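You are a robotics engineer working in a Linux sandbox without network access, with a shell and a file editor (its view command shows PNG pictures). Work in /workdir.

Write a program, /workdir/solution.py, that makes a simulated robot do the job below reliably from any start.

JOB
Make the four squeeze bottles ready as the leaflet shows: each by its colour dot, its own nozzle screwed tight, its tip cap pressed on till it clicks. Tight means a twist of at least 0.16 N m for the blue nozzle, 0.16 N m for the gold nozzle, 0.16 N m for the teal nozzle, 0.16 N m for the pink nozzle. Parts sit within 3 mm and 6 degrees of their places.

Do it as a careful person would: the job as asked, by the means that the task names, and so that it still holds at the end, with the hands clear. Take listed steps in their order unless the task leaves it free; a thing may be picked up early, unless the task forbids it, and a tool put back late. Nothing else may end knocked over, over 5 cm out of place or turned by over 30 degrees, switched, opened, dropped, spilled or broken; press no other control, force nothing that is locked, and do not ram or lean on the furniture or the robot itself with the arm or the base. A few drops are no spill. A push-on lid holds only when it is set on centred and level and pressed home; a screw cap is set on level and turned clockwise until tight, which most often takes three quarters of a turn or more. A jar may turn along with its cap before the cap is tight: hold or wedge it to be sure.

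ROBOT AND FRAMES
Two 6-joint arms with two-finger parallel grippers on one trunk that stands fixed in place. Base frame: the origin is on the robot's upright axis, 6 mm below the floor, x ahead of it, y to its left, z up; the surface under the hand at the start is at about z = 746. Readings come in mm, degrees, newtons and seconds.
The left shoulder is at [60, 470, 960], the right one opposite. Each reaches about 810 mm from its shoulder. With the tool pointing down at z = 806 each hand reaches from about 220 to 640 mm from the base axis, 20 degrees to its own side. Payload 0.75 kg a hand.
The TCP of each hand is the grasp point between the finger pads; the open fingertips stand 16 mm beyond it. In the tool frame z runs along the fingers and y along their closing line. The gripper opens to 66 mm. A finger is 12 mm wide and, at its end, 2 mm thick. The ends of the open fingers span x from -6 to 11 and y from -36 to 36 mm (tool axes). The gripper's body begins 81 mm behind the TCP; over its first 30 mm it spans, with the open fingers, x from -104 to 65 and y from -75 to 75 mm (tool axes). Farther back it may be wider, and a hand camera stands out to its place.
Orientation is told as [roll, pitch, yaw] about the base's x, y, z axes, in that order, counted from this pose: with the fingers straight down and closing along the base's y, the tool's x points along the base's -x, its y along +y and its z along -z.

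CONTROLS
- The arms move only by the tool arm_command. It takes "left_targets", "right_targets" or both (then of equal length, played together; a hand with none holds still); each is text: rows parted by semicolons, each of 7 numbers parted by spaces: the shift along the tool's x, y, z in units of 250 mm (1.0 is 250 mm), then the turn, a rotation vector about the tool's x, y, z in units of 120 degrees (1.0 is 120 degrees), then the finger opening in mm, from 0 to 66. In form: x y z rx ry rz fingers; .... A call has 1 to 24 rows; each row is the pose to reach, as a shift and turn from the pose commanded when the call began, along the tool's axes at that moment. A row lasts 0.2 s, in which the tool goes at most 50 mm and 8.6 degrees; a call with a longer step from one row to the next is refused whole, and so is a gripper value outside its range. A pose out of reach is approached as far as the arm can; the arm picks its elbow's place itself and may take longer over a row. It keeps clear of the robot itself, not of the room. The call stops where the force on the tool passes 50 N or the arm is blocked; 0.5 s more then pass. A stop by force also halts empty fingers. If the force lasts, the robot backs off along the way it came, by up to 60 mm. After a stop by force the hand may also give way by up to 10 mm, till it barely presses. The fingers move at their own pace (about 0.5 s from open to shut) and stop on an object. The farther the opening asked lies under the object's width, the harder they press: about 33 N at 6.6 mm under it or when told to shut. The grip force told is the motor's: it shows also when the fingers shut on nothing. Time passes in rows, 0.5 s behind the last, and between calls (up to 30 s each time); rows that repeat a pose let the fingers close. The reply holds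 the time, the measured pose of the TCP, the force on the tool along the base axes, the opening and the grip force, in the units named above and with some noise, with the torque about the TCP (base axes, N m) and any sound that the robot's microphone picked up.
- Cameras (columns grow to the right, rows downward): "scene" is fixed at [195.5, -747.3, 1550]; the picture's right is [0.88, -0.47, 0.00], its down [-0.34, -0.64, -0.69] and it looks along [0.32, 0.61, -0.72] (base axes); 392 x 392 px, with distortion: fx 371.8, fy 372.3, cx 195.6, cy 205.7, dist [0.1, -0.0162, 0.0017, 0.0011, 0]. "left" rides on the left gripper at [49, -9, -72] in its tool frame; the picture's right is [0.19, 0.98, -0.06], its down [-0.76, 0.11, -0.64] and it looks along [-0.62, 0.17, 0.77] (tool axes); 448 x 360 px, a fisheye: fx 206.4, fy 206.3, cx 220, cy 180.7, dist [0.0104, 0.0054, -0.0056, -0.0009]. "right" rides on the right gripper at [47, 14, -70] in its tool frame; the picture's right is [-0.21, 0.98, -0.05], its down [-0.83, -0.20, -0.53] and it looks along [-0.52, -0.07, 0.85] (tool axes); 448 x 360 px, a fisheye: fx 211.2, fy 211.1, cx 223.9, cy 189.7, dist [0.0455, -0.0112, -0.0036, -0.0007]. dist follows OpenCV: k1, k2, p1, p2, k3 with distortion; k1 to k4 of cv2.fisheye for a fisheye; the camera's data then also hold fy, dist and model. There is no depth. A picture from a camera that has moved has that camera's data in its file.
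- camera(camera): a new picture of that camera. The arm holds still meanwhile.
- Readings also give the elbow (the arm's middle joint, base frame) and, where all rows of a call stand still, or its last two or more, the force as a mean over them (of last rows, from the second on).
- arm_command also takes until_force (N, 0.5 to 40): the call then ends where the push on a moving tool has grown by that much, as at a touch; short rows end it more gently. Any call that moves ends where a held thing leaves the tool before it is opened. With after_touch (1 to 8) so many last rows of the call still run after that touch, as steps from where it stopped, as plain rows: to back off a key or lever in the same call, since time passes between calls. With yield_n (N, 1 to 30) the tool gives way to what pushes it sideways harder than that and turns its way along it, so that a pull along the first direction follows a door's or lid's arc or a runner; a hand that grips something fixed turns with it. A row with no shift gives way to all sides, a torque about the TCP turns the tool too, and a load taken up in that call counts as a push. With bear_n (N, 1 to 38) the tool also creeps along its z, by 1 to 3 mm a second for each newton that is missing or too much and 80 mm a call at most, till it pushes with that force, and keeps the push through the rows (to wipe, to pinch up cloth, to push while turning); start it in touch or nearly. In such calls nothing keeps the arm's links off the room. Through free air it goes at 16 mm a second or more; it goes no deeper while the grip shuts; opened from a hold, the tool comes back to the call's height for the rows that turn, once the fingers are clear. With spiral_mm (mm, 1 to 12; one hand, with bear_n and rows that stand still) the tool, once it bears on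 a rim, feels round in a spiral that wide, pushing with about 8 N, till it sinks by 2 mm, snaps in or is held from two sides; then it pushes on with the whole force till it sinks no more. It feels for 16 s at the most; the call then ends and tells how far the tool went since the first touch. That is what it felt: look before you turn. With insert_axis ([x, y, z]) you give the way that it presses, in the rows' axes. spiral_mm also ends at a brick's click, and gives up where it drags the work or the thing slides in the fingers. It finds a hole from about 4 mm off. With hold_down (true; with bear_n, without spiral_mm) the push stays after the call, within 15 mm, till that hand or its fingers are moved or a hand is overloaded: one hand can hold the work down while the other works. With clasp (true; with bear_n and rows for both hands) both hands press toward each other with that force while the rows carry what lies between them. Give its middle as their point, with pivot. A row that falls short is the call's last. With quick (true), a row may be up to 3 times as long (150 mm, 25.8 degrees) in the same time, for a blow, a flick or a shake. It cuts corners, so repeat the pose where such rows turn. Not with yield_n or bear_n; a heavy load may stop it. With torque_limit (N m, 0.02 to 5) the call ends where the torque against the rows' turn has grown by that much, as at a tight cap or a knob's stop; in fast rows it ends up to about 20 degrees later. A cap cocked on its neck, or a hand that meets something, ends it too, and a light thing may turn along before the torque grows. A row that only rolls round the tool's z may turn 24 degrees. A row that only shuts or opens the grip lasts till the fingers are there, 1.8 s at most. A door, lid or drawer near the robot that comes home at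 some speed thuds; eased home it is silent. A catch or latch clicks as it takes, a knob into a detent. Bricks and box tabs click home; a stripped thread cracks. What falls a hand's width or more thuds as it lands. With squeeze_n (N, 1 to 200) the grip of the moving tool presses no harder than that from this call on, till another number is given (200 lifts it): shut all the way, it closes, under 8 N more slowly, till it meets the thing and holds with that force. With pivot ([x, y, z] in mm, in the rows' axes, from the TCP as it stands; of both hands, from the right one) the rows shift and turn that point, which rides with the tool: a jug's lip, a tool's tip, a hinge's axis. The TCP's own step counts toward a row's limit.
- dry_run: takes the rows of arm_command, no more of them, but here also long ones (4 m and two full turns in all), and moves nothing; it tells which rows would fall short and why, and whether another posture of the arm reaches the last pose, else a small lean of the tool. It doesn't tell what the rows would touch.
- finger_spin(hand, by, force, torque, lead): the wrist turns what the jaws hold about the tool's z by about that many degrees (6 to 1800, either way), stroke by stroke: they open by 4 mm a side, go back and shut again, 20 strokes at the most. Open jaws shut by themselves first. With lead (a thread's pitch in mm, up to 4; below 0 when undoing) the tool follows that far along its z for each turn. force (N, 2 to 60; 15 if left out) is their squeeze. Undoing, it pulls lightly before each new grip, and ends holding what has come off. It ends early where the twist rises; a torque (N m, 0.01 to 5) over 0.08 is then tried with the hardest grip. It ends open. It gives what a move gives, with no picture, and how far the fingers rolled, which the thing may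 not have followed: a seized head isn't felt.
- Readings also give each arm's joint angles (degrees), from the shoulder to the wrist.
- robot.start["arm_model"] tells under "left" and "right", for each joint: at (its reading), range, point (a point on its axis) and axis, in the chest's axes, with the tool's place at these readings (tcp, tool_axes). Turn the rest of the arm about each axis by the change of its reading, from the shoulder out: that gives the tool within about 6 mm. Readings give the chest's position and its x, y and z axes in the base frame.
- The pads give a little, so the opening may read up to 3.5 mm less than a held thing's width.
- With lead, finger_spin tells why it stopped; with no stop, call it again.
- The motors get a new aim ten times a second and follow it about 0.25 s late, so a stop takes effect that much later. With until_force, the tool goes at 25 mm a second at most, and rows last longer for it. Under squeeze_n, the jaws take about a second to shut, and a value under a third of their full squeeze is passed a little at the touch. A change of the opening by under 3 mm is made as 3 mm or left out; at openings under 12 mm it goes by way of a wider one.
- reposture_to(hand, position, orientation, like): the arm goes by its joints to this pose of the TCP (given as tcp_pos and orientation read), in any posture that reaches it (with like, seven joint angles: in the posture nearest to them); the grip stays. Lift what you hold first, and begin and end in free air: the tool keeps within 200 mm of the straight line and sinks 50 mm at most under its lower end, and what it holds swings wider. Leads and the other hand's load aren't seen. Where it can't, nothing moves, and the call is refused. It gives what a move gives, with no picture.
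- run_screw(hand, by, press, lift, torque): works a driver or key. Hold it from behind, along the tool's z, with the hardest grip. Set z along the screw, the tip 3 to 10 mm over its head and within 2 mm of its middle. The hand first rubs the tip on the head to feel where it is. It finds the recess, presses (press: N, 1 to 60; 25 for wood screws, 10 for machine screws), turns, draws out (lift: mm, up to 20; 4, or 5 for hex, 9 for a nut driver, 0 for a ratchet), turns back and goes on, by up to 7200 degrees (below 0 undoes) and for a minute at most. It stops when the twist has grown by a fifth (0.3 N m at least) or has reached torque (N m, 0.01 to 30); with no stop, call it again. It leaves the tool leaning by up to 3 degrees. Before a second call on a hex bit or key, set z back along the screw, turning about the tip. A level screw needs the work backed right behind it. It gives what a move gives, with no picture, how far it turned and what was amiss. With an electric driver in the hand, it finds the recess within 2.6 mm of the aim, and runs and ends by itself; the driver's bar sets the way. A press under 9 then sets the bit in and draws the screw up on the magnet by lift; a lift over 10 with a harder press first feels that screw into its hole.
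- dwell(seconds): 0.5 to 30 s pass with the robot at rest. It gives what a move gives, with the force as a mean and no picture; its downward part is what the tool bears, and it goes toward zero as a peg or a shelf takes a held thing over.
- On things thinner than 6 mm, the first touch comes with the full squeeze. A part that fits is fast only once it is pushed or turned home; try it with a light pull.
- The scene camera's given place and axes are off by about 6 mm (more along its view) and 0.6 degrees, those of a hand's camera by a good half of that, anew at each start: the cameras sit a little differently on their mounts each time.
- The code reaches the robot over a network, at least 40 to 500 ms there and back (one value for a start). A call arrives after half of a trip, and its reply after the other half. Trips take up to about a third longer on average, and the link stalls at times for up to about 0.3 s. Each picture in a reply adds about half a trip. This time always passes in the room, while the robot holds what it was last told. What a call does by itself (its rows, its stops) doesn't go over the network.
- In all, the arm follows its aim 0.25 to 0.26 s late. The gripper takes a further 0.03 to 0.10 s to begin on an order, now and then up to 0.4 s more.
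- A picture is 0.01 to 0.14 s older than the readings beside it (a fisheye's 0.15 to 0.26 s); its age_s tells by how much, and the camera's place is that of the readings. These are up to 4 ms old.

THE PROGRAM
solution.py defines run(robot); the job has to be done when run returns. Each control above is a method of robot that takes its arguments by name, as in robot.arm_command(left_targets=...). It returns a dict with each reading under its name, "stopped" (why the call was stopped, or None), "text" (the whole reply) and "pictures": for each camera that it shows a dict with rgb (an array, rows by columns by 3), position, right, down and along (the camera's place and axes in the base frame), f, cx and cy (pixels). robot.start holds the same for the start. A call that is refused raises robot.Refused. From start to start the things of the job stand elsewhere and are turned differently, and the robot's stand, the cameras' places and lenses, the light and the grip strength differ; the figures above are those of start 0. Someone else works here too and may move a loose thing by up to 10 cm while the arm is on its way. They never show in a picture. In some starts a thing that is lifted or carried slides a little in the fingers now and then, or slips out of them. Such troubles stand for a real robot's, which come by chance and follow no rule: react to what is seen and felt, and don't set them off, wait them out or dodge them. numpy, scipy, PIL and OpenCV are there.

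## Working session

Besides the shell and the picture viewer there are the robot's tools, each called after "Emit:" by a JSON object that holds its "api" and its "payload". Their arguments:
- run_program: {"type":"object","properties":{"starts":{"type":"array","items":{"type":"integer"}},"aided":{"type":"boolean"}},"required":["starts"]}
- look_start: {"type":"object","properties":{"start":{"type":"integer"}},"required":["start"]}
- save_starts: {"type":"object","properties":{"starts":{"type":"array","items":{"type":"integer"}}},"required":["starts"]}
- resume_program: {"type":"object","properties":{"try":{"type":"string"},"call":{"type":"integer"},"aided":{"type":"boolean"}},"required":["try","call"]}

Start 0 reads:
t: 0.0
left_tcp_pos: [289.7, -10.4, 990.1]
left_orientation: [0.8, 0.4, -0.1]
left_contact_force: [0.0, -0.2, 0.0]
left_ft_torque: [0.03, 0.01, -0.01]
left_grip_width: 66.0
left_finger_force: 0.1
left_joint angles: [64.4, 39.9, 0.0, 42.9, 0.1, 98.1, 64.3]
left_elbow: [163.2, 255.1, 1152.0]
right_tcp_pos: [309.6, -408.1, 1010.6]
right_orientation: [-0.1, 0.6, 0.0]
right_contact_force: [-0.2, 0.5, -0.8]
right_ft_torque: [0.04, -0.01, -0.01]
right_grip_width: 66.0
right_finger_force: 0.1
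right_joint angles: [13.9, -18.0, 0.0, 118.2, 0.1, 80.4, 13.8]
right_elbow: [24.8, -479.1, 1264.0]
chest position: [-0.0, -0.1, 959.9]
chest axes: [[1.0, 0.0, 0.0], [0.0, 1.0, 0.0], [0.0, 0.0, 1.0]]
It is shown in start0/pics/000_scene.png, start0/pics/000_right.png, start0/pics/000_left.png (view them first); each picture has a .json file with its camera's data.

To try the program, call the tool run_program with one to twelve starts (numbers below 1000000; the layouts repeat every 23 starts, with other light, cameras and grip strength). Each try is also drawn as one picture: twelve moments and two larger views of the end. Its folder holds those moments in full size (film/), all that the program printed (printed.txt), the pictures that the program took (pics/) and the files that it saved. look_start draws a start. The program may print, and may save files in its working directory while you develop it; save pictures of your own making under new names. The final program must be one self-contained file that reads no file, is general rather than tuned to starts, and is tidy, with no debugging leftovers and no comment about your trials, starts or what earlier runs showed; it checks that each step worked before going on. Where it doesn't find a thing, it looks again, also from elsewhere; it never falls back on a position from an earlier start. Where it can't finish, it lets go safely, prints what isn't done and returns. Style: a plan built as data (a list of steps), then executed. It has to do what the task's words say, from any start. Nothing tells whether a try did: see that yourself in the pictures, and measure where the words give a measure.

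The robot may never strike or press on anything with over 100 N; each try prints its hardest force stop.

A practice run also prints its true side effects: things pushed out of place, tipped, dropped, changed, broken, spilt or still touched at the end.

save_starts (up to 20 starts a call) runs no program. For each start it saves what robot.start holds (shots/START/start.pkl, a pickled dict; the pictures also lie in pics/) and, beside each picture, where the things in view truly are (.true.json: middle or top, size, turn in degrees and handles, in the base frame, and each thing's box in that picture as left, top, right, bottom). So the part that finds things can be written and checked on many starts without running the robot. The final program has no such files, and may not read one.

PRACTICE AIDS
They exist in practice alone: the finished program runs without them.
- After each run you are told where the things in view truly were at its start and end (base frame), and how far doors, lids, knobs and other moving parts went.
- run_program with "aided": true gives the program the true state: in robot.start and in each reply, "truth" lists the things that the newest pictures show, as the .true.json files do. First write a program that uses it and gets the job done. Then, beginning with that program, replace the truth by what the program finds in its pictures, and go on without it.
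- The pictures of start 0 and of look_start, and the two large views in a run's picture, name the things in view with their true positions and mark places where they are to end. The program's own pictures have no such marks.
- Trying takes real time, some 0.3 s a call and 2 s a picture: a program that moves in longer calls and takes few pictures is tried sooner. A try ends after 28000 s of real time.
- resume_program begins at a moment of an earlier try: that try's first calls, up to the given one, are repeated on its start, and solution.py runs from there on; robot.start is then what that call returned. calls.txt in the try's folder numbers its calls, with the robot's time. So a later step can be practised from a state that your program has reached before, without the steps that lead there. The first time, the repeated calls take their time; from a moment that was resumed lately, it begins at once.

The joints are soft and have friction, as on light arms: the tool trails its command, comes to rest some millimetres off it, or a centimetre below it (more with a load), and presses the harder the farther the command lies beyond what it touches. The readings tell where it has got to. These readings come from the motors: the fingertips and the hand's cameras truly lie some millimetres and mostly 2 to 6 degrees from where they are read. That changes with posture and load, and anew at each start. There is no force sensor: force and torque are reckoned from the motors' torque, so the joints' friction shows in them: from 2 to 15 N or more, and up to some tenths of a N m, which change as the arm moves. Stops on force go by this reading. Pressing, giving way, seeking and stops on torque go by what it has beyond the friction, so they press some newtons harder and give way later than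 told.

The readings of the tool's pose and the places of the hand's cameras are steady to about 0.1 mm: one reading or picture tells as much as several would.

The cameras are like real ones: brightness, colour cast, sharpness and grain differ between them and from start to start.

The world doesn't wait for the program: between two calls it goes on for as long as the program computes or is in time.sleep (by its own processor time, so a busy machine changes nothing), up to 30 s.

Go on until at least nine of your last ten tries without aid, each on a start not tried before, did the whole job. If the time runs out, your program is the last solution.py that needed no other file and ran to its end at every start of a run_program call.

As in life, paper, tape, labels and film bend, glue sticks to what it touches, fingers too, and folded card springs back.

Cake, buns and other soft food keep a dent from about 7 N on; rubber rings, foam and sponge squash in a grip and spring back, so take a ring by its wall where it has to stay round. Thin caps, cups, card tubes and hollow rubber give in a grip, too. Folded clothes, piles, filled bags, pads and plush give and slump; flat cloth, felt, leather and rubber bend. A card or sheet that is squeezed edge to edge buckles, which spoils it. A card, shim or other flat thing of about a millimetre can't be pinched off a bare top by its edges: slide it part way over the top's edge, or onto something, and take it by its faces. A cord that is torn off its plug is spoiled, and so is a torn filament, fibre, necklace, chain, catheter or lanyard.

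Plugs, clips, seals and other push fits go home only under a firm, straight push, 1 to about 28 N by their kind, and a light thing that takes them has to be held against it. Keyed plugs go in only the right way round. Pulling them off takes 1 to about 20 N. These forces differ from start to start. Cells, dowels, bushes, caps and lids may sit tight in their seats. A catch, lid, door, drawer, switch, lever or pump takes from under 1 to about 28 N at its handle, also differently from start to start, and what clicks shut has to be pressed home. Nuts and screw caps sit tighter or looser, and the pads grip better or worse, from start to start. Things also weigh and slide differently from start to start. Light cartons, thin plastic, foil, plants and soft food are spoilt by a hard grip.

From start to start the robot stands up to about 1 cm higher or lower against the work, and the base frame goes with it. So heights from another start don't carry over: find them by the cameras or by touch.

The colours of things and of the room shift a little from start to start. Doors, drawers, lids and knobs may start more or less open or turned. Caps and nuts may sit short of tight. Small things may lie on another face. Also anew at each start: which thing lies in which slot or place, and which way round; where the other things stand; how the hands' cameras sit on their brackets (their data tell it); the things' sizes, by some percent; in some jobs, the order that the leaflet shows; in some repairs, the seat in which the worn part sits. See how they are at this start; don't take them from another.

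```bash
cd /workdir; ls -laR . | head -50; for f in start0/pics/*.json; do echo $f; cat $f; echo; done; nproc; free -g; python3 -c "import cv2, scipy, numpy; print(cv2.__version__, scipy.__version__, numpy.__version__)"
```

```text
.:
total 16
drwxr-xr-x  4 agent agent 4096 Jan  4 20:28 .
drwxr-xr-x 22 root  root  4096 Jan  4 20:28 ..
drwxr-xr-x  2 agent agent 4096 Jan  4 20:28 pics
drwxr-xr-x  3 agent agent 4096 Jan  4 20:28 start0

./pics:
total 8
drwxr-xr-x 2 agent agent 4096 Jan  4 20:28 .
drwxr-xr-x 4 agent agent 4096 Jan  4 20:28 ..

./start0:
total 12
drwxr-xr-x 3 agent agent 4096 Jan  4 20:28 .
drwxr-xr-x 4 agent agent 4096 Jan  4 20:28 ..
drwxr-xr-x 2 agent agent 4096 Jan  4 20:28 pics

./start0/pics:
total 720
drwxr-xr-x 2 agent agent   4096 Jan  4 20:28 .
drwxr-xr-x 3 agent agent   4096 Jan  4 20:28 ..
-rw-r--r-- 1 agent agent    272 Jan  1  1970 000_left.json
-rw-r--r-- 1 agent agent 223368 Jan  1  1970 000_left.png
-rw-r--r-- 1 agent agent    275 Jan  1  1970 000_right.json
-rw-r--r-- 1 agent agent 248831 Jan  1  1970 000_right.png
-rw-r--r-- 1 agent agent    271 Jan  1  1970 000_scene.json
-rw-r--r-- 1 agent agent 240211 Jan  1  1970 000_scene.png
start0/pics/000_left.json
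{"position": [240.2, -19.7, 1061.9], "right": [-0.1914, 0.9785, 0.077], "down": [0.7678, 0.1004, 0.6328], "along": [0.6115, 0.1802, -0.7705], "f": 206.4, "cx": 220.0, "cy": 180.7, "fy": 206.3, "dist": [0.0104, 0.0054, -0.0056, -0.0009], "model": "fisheye", "age_s": 0.249}
start0/pics/000_right.json
{"position": [263.0, -393.7, 1080.3], "right": [0.2111, 0.9765, 0.0431], "down": [0.8304, -0.2025, 0.519], "along": [0.5156, -0.0738, -0.8536], "f": 211.2, "cx": 223.9, "cy": 189.7, "fy": 211.1, "dist": [0.0455, -0.0112, -0.0036, -0.0007], "model": "fisheye", "age_s": 0.186}
start0/pics/000_scene.json
{"position": [195.5, -747.3, 1550.0], "right": [0.8847, -0.4662, 0.0], "down": [-0.3359, -0.6373, -0.6936], "along": [0.3234, 0.6136, -0.7204], "f": 371.8, "cx": 195.6, "cy": 205.7, "fy": 372.3, "dist": [0.1, -0.0162, 0.0017, 0.0011, 0], "model": "radial", "age_s": 0.06}
2
               total        used        free      shared  buff/cache   available
Mem:               3           0           3           0           0           3
Swap:              0           0           0
4.12.0 1.16.1 2.3.5
```

View /workdir/start0/pics/000_scene.png

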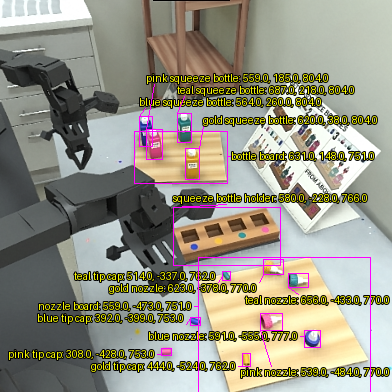

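View /workdir/start0/pics/000_right.png

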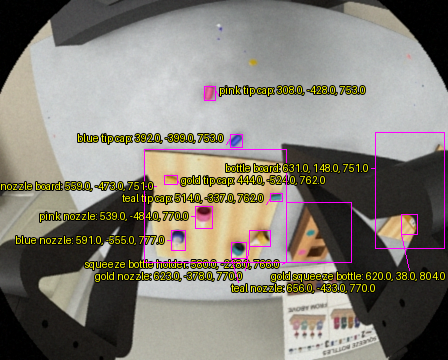

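View /workdir/start0/pics/000_left.png

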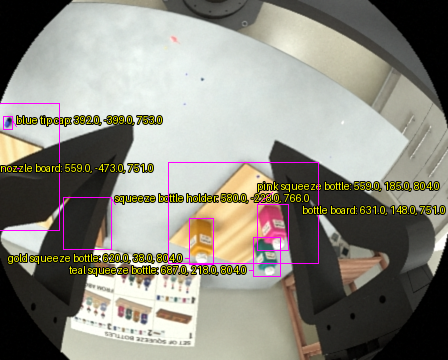

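Emit:
{"api": "save_starts", "payload": {"starts": [0,1,2,3,4,5,6,7,8,9,10,11,12,13,14,15,16,17,18,19]}}

```text
shots/0: start.pkl, pics/000_scene.true.json, pics/000_right.true.json, pics/000_left.true.json
shots/1: start.pkl, pics/000_scene.true.json, pics/000_right.true.json, pics/000_left.true.json
shots/2: start.pkl, pics/000_scene.true.json, pics/000_right.true.json, pics/000_left.true.json
shots/3: start.pkl, pics/000_scene.true.json, pics/000_right.true.json, pics/000_left.true.json
shots/4: start.pkl, pics/000_scene.true.json, pics/000_right.true.json, pics/000_left.true.json
shots/5: start.pkl, pics/000_scene.true.json, pics/000_right.true.json, pics/000_left.true.json
shots/6: start.pkl, pics/000_scene.true.json, pics/000_right.true.json, pics/000_left.true.json
shots/7: start.pkl, pics/000_scene.true.json, pics/000_right.true.json, pics/000_left.true.json
shots/8: start.pkl, pics/000_scene.true.json, pics/000_right.true.json, pics/000_left.true.json
shots/9: start.pkl, pics/000_scene.true.json, pics/000_right.true.json, pics/000_left.true.json
shots/10: start.pkl, pics/000_scene.true.json, pics/000_right.true.json, pics/000_left.true.json
shots/11: start.pkl, pics/000_scene.true.json, pics/000_right.true.json, pics/000_left.true.json
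shots/12: start.pkl, pics/000_scene.true.json, pics/000_right.true.json, pics/000_left.true.json
shots/13: start.pkl, pics/000_scene.true.json, pics/000_right.true.json, pics/000_left.true.json
shots/14: start.pkl, pics/000_scene.true.json, pics/000_right.true.json, pics/000_left.true.json
shots/15: start.pkl, pics/000_scene.true.json, pics/000_right.true.json, pics/000_left.true.json
shots/16: start.pkl, pics/000_scene.true.json, pics/000_right.true.json, pics/000_left.true.json
shots/17: start.pkl, pics/000_scene.true.json, pics/000_right.true.json, pics/000_left.true.json
shots/18: start.pkl, pics/000_scene.true.json, pics/000_right.true.json, pics/000_left.true.json
shots/19: start.pkl, pics/000_scene.true.json, pics/000_right.true.json, pics/000_left.true.json
```

Emit:
{"api": "look_start", "payload": {"start": 1}}

```text
t: 0.0
left_tcp_pos: [372.7, 189.9, 996.0]
left_orientation: [0.6, 0.5, 0.0]
left_contact_force: [1.6, 0.5, -0.1]
left_ft_torque: [-0.01, 0.03, 0.0]
left_grip_width: 66.0
left_finger_force: 0.1
left_joint angles: [41.9, 13.0, 0.0, 85.2, -0.1, 82.5, 41.8]
left_elbow: [154.1, 385.9, 1238.8]
right_tcp_pos: [319.6, -152.6, 1029.3]
right_orientation: [-0.7, 0.4, 0.0]
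right_contact_force: [0.0, 0.8, 0.1]
right_ft_torque: [0.0, 0.05, 0.01]
right_grip_width: 66.0
right_finger_force: 0.1
right_joint angles: [50.8, 10.5, 0.0, 82.3, -0.1, 88.0, 50.7]
right_elbow: [132.1, -381.9, 1244.0]
chest position: [0.1, 0.0, 959.9]
chest axes: [[1.0, -0.0003, 0.0], [0.0003, 1.0, 0.0], [0.0, 0.0, 1.0]]
pictures: runs/002_start1/pics/000_scene.png, runs/002_start1/pics/000_right.png, runs/002_start1/pics/000_left.png
```

```bash
cd /workdir; ls shots/0 shots/0/pics; cat shots/0/pics/000_scene.true.json; echo; python3 -c "
import pickle
d=pickle.load(open('shots/0/start.pkl','rb'))
for k,v in d.items():
    if k=='pictures':
        for c,p in v.items(): print(c,{a:(b if a!='rgb' else b.shape) for a,b in p.items()})
    else: print(k,repr(v))
"
```

```text
shots/0:
pics
start.pkl

shots/0/pics:
000_left.json
000_left.png
000_left.true.json
000_right.json
000_right.png
000_right.true.json
000_scene.json
000_scene.png
000_scene.true.json
{"time_s": 0.0, "things": [{"name": "squeeze bottle holder", "centre": [580.0, -228.0, 766.0], "size": [278.0, 99.0, 40.0], "yaw": -12.0, "tilt": 0, "foot_top_z": [746.0, 786.0], "box": [173, 207, 280, 265]}, {"name": "blue squeeze bottle", "centre": [564.0, 260.0, 804.0], "size": [40.0, 40.0, 97.0], "yaw": 74.0, "tilt": 0, "foot_top_z": [755.0, 852.0], "box": [139, 116, 152, 146]}, {"name": "gold squeeze bottle", "centre": [620.0, 38.0, 804.0], "size": [40.0, 40.0, 97.0], "yaw": 157.0, "tilt": 0, "foot_top_z": [755.0, 852.0], "box": [185, 148, 199, 179]}, {"name": "teal squeeze bottle", "centre": [687.0, 218.0, 804.0], "size": [40.0, 40.0, 97.0], "yaw": 171.0, "tilt": 0, "foot_top_z": [755.0, 852.0], "box": [177, 113, 191, 142]}, {"name": "pink squeeze bottle", "centre": [559.0, 185.0, 804.0], "size": [40.0, 40.0, 97.0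], "yaw": 171.0, "tilt": 0, "foot_top_z": [755.0, 852.0], "box": [146, 129, 162, 159]}, {"name": "blue nozzle", "centre": [591.0, -555.0, 777.0], "size": [29.0, 29.0, 44.0], "yaw": 87.0, "tilt": 0, "foot_top_z": [755.0, 799.0], "box": [304, 330, 320, 347]}, {"name": "gold nozzle", "centre": [623.0, -378.0, 770.0], "size": [29.0, 29.0, 44.0], "yaw": -58.0, "tilt": 90, "foot_top_z": [755.0, 785.0], "box": [263, 259, 283, 274]}, {"name": "teal nozzle", "centre": [656.0, -433.0, 770.0], "size": [29.0, 29.0, 44.0], "yaw": -44.0, "tilt": 90, "foot_top_z": [755.0, 785.0], "box": [288, 273, 308, 287]}, {"name": "pink nozzle", "centre": [539.0, -484.0, 770.0], "size": [29.0, 29.0, 44.0], "yaw": -27.0, "tilt": 90, "foot_top_z": [755.0, 785.0], "box": [260, 313, 282, 330]}, {"name": "blue tip cap", "centre": [392.0, -399.0, 753.0], "size": [13.0, 13.0, 21.0], "yaw": -50.0, "tilt": 90, "foot_top_z": [746.0, 759.0], "box": [190, 317, 200, 325]}, {"name": "gold tip cap", "centre": [444.0, -524.0, 762.0], "size": [13.0, 13.0, 21.0], "yaw": 54.0, "tilt": 90, "foot_top_z": [755.0, 768.0], "box": [242, 353, 250, 366]}, {"name": "teal tip cap", "centre": [514.0, -337.0, 762.0], "size": [13.0, 13.0, 21.0], "yaw": -99.0, "tilt": 90, "foot_top_z": [755.0, 768.0], "box": [222, 271, 230, 280]}, {"name": "pink tip cap", "centre": [308.0, -428.0, 753.0], "size": [13.0, 13.0, 21.0], "yaw": -25.0, "tilt": 90, "foot_top_z": [746.0, 759.0], "box": [161, 348, 171, 355]}, {"name": "nozzle board", "centre": [559.0, -473.0, 751.0], "size": [262.0, 296.0, 9.0], "yaw": -105.0, "tilt": 0, "foot_top_z": [746.0, 755.0], "box": [198, 257, 370, 398]}, {"name": "bottle board", "centre": [631.0, 148.0, 751.0], "size": [262.0, 296.0, 9.0], "yaw": -117.0, "tilt": 0, "foot_top_z": [746.0, 755.0], "box": [134, 131, 227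, 183]}]}
stopped None
text 't: 0.0\nleft_tcp_pos: [289.7, -10.4, 990.1]\nleft_orientation: [0.8, 0.4, -0.1]\nleft_contact_force: [0.0, -0.2, 0.0]\nleft_ft_torque: [0.03, 0.01, -0.01]\nleft_grip_width: 66.0\nleft_finger_force: 0.1\nleft_joint angles: [64.4, 39.9, 0.0, 42.9, 0.1, 98.1, 64.3]\nleft_elbow: [163.2, 255.1, 1152.0]\nright_tcp_pos: [309.6, -408.1, 1010.6]\nright_orientation: [-0.1, 0.6, 0.0]\nright_contact_force: [-0.2, 0.5, -0.8]\nright_ft_torque: [0.04, -0.01, -0.01]\nright_grip_width: 66.0\nright_finger_force: 0.1\nright_joint angles: [13.9, -18.0, 0.0, 118.2, 0.1, 80.4, 13.8]\nright_elbow: [24.8, -479.1, 1264.0]\nchest position: [-0.0, -0.1, 959.9]\nchest axes: [[1.0, 0.0, 0.0], [0.0, 1.0, 0.0], [0.0, 0.0, 1.0]]'
t 0.0
left_tcp_pos [289.7, -10.4, 990.1]
left_orientation [0.8, 0.4, -0.1]
left_contact_force [0.0, -0.2, 0.0]
left_ft_torque [0.03, 0.01, -0.01]
left_grip_width 66.0
left_finger_force 0.1
left_joint angles [64.4, 39.9, 0.0, 42.9, 0.1, 98.1, 64.3]
left_elbow [163.2, 255.1, 1152.0]
right_tcp_pos [309.6, -408.1, 1010.6]
right_orientation [-0.1, 0.6, 0.0]
right_contact_force [-0.2, 0.5, -0.8]
right_ft_torque [0.04, -0.01, -0.01]
right_grip_width 66.0
right_finger_force 0.1
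right_joint angles [13.9, -18.0, 0.0, 118.2, 0.1, 80.4, 13.8]
right_elbow [24.8, -479.1, 1264.0]
chest position [-0.0, -0.1, 959.9]
chest axes [[1.0, 0.0, 0.0], [0.0, 1.0, 0.0], [0.0, 0.0, 1.0]]
scene {'position': array([ 195.5, -747.3, 1550. ]), 'right': array([ 0.8847, -0.4662,  0.    ]), 'down': array([-0.3359, -0.6373, -0.6936]), 'along': array([ 0.3234,  0.6136, -0.7204]), 'f': 371.8, 'cx': 195.6, 'cy': 205.7, 'fy': 372.3, 'dist': array([ 0.1   , -0.0162,  0.0017,  0.0011,  0.    ]), 'model': 'radial', 'age_s': 0.06, 'rgb': (392, 392, 3)}
right {'position': array([ 263. , -393.7, 1080.3]), 'right': array([0.2111, 0.9765, 0.0431]), 'down': array([ 0.8304, -0.2025,  0.519 ]), 'along': array([ 0.5156, -0.0738, -0.8536]), 'f': 211.2, 'cx': 223.9, 'cy': 189.7, 'fy': 211.1, 'dist': array([ 0.0455, -0.0112, -0.0036, -0.0007]), 'model': 'fisheye', 'age_s': 0.186, 'rgb': (360, 448, 3)}
left {'position': array([ 240.2,  -19.7, 1061.9]), 'right': array([-0.1914,  0.9785,  0.077 ]), 'down': array([0.7678, 0.1004, 0.6328]), 'along': array([ 0.6115,  0.1802, -0.7705]), 'f': 206.4, 'cx': 220.0, 'cy': 180.7, 'fy': 206.3, 'dist': array([ 0.0104,  0.0054, -0.0056, -0.0009]), 'model': 'fisheye', 'age_s': 0.249, 'rgb': (360, 448, 3)}
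arm_model {'left': {'at': [64.42, 39.85, 0.0, 42.93, 0.09, 98.13, 64.33], 'range': [[-175.0, 175.0], [-104.0, 70.0], [0.0, 0.0], [2.0, 178.0], [-175.0, 175.0], [-105.0, 126.0], [-175.0, 175.0]], 'point': [[60.0, 470.0, -48.0], [60.0, 470.0, 0.0], [60.0, 470.0, 0.0], [162.8, 255.4, 192.1], [248.4, 76.4, 217.3], [291.3, -13.1, 229.8], [290.4, -11.7, 125.1]], 'axis': [[0.0, 0.0, -1.0], [0.902, 0.4318, 0.0], [0.0, 0.0, 0.0], [0.902, 0.4318, 0.0], [-0.4284, 0.8948, -0.1257], [0.9021, 0.4316, -0.0015], [0.0082, -0.0136, 0.9999]], 'slides': [False, False, False, False, False, False, False], 'tcp': [289.7, -10.4, 30.1], 'tool_axes': [[-1.0, 0.001, 0.0074], [0.0011, 0.9999, 0.0136], [-0.0074, 0.0136, -0.9999]]}, 'right': {'at': [13.88, -17.98, 0.0, 118.24, 0.08, 80.35, 13.8], 'range': [[-175.0, 175.0], [-104.0, 70.0], [0.0, 0.0], [2.0, 178.0], [-175.0, 175.0], [-105.0, 126.0], [-175.0, 175.0]], 'point': [[60.0, -470.0, -48.1], [60.0, -470.0, 0.0], [60.0, -470.0, 0.0], [25.1, -478.6, 303.7], [216.1, -431.4, 268.1], [311.7, -407.8, 250.3], [310.5, -408.0, 145.6]], 'axis': [[0.0, 0.0, 1.0], [-0.2398, 0.9708, 0.0], [0.0, 0.0, 0.0], [-0.2398, 0.9708, 0.0], [0.9553, 0.236, -0.1781], [-0.2396, 0.9709, 0.0014], [-0.0106, -0.0012, -0.9999]], 'slides': [False, False, False, False, False, False, False], 'tcp': [309.6, -408.1, 50.6], 'tool_axes': [[-1.0, -0.0003, 0.0098], [-0.0003, 1.0, -0.0012], [-0.0098, -0.0012, -1.0]]}}
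```

View /workdir/runs/002_start1/pics/000_scene.png

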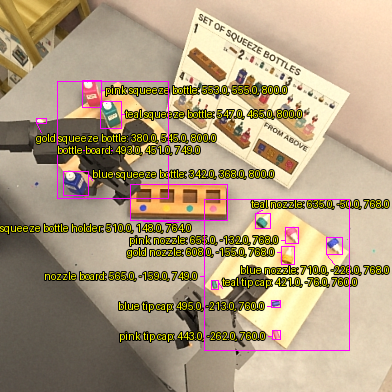

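Emit:
{"api": "save_starts", "payload": {"starts": [20,21,22,23,24,25,26,27,28,29,30,31,32,33,34,35,36,37,38,39]}}

```text
shots/20: start.pkl, pics/000_scene.true.json, pics/000_right.true.json, pics/000_left.true.json
shots/21: start.pkl, pics/000_scene.true.json, pics/000_right.true.json, pics/000_left.true.json
shots/22: start.pkl, pics/000_scene.true.json, pics/000_right.true.json, pics/000_left.true.json
shots/23: start.pkl, pics/000_scene.true.json, pics/000_right.true.json, pics/000_left.true.json
shots/24: start.pkl, pics/000_scene.true.json, pics/000_right.true.json, pics/000_left.true.json
shots/25: start.pkl, pics/000_scene.true.json, pics/000_right.true.json, pics/000_left.true.json
shots/26: start.pkl, pics/000_scene.true.json, pics/000_right.true.json, pics/000_left.true.json
shots/27: start.pkl, pics/000_scene.true.json, pics/000_right.true.json, pics/000_left.true.json
shots/28: start.pkl, pics/000_scene.true.json, pics/000_right.true.json, pics/000_left.true.json
shots/29: start.pkl, pics/000_scene.true.json, pics/000_right.true.json, pics/000_left.true.json
shots/30: start.pkl, pics/000_scene.true.json, pics/000_right.true.json, pics/000_left.true.json
shots/31: start.pkl, pics/000_scene.true.json, pics/000_right.true.json, pics/000_left.true.json
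shots/32: start.pkl, pics/000_scene.true.json, pics/000_right.true.json, pics/000_left.true.json
shots/33: start.pkl, pics/000_scene.true.json, pics/000_right.true.json, pics/000_left.true.json
shots/34: start.pkl, pics/000_scene.true.json, pics/000_right.true.json, pics/000_left.true.json
shots/35: start.pkl, pics/000_scene.true.json, pics/000_right.true.json, pics/000_left.true.json
shots/36: start.pkl, pics/000_scene.true.json, pics/000_right.true.json, pics/000_left.true.json
shots/37: start.pkl, pics/000_scene.true.json, pics/000_right.true.json, pics/000_left.true.json
shots/38: start.pkl, pics/000_scene.true.json, pics/000_right.true.json, pics/000_left.true.json
shots/39: start.pkl, pics/000_scene.true.json, pics/000_right.true.json, pics/000_left.true.json
```

```bash
cd /workdir; mkdir -p v; cat > mont.py <<'E'
import pickle,cv2,numpy as np,sys
def load(s): return pickle.load(open(f'shots/{s}/start.pkl','rb'))
for k in range(2):
    ims=[]
    for s in range(k*12,k*12+12):
        im=load(s)['pictures']['scene']['rgb'][:,:,::-1].copy()
        cv2.putText(im,str(s),(5,20),0,0.7,(0,0,255),2)
        ims.append(im)
    cv2.imwrite(f'v/m{k}.png',np.vstack([np.hstack(ims[i*4:i*4+4]) for i in range(3)]))
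im=load(1)['pictures']['scene']['rgb'][:,:,::-1]
cv2.imwrite('v/s1.png',cv2.resize(im,None,fx=3.5,fy=3.5,interpolation=cv2.INTER_CUBIC))
E
python3 mont.py
```

```text
(no output)
```

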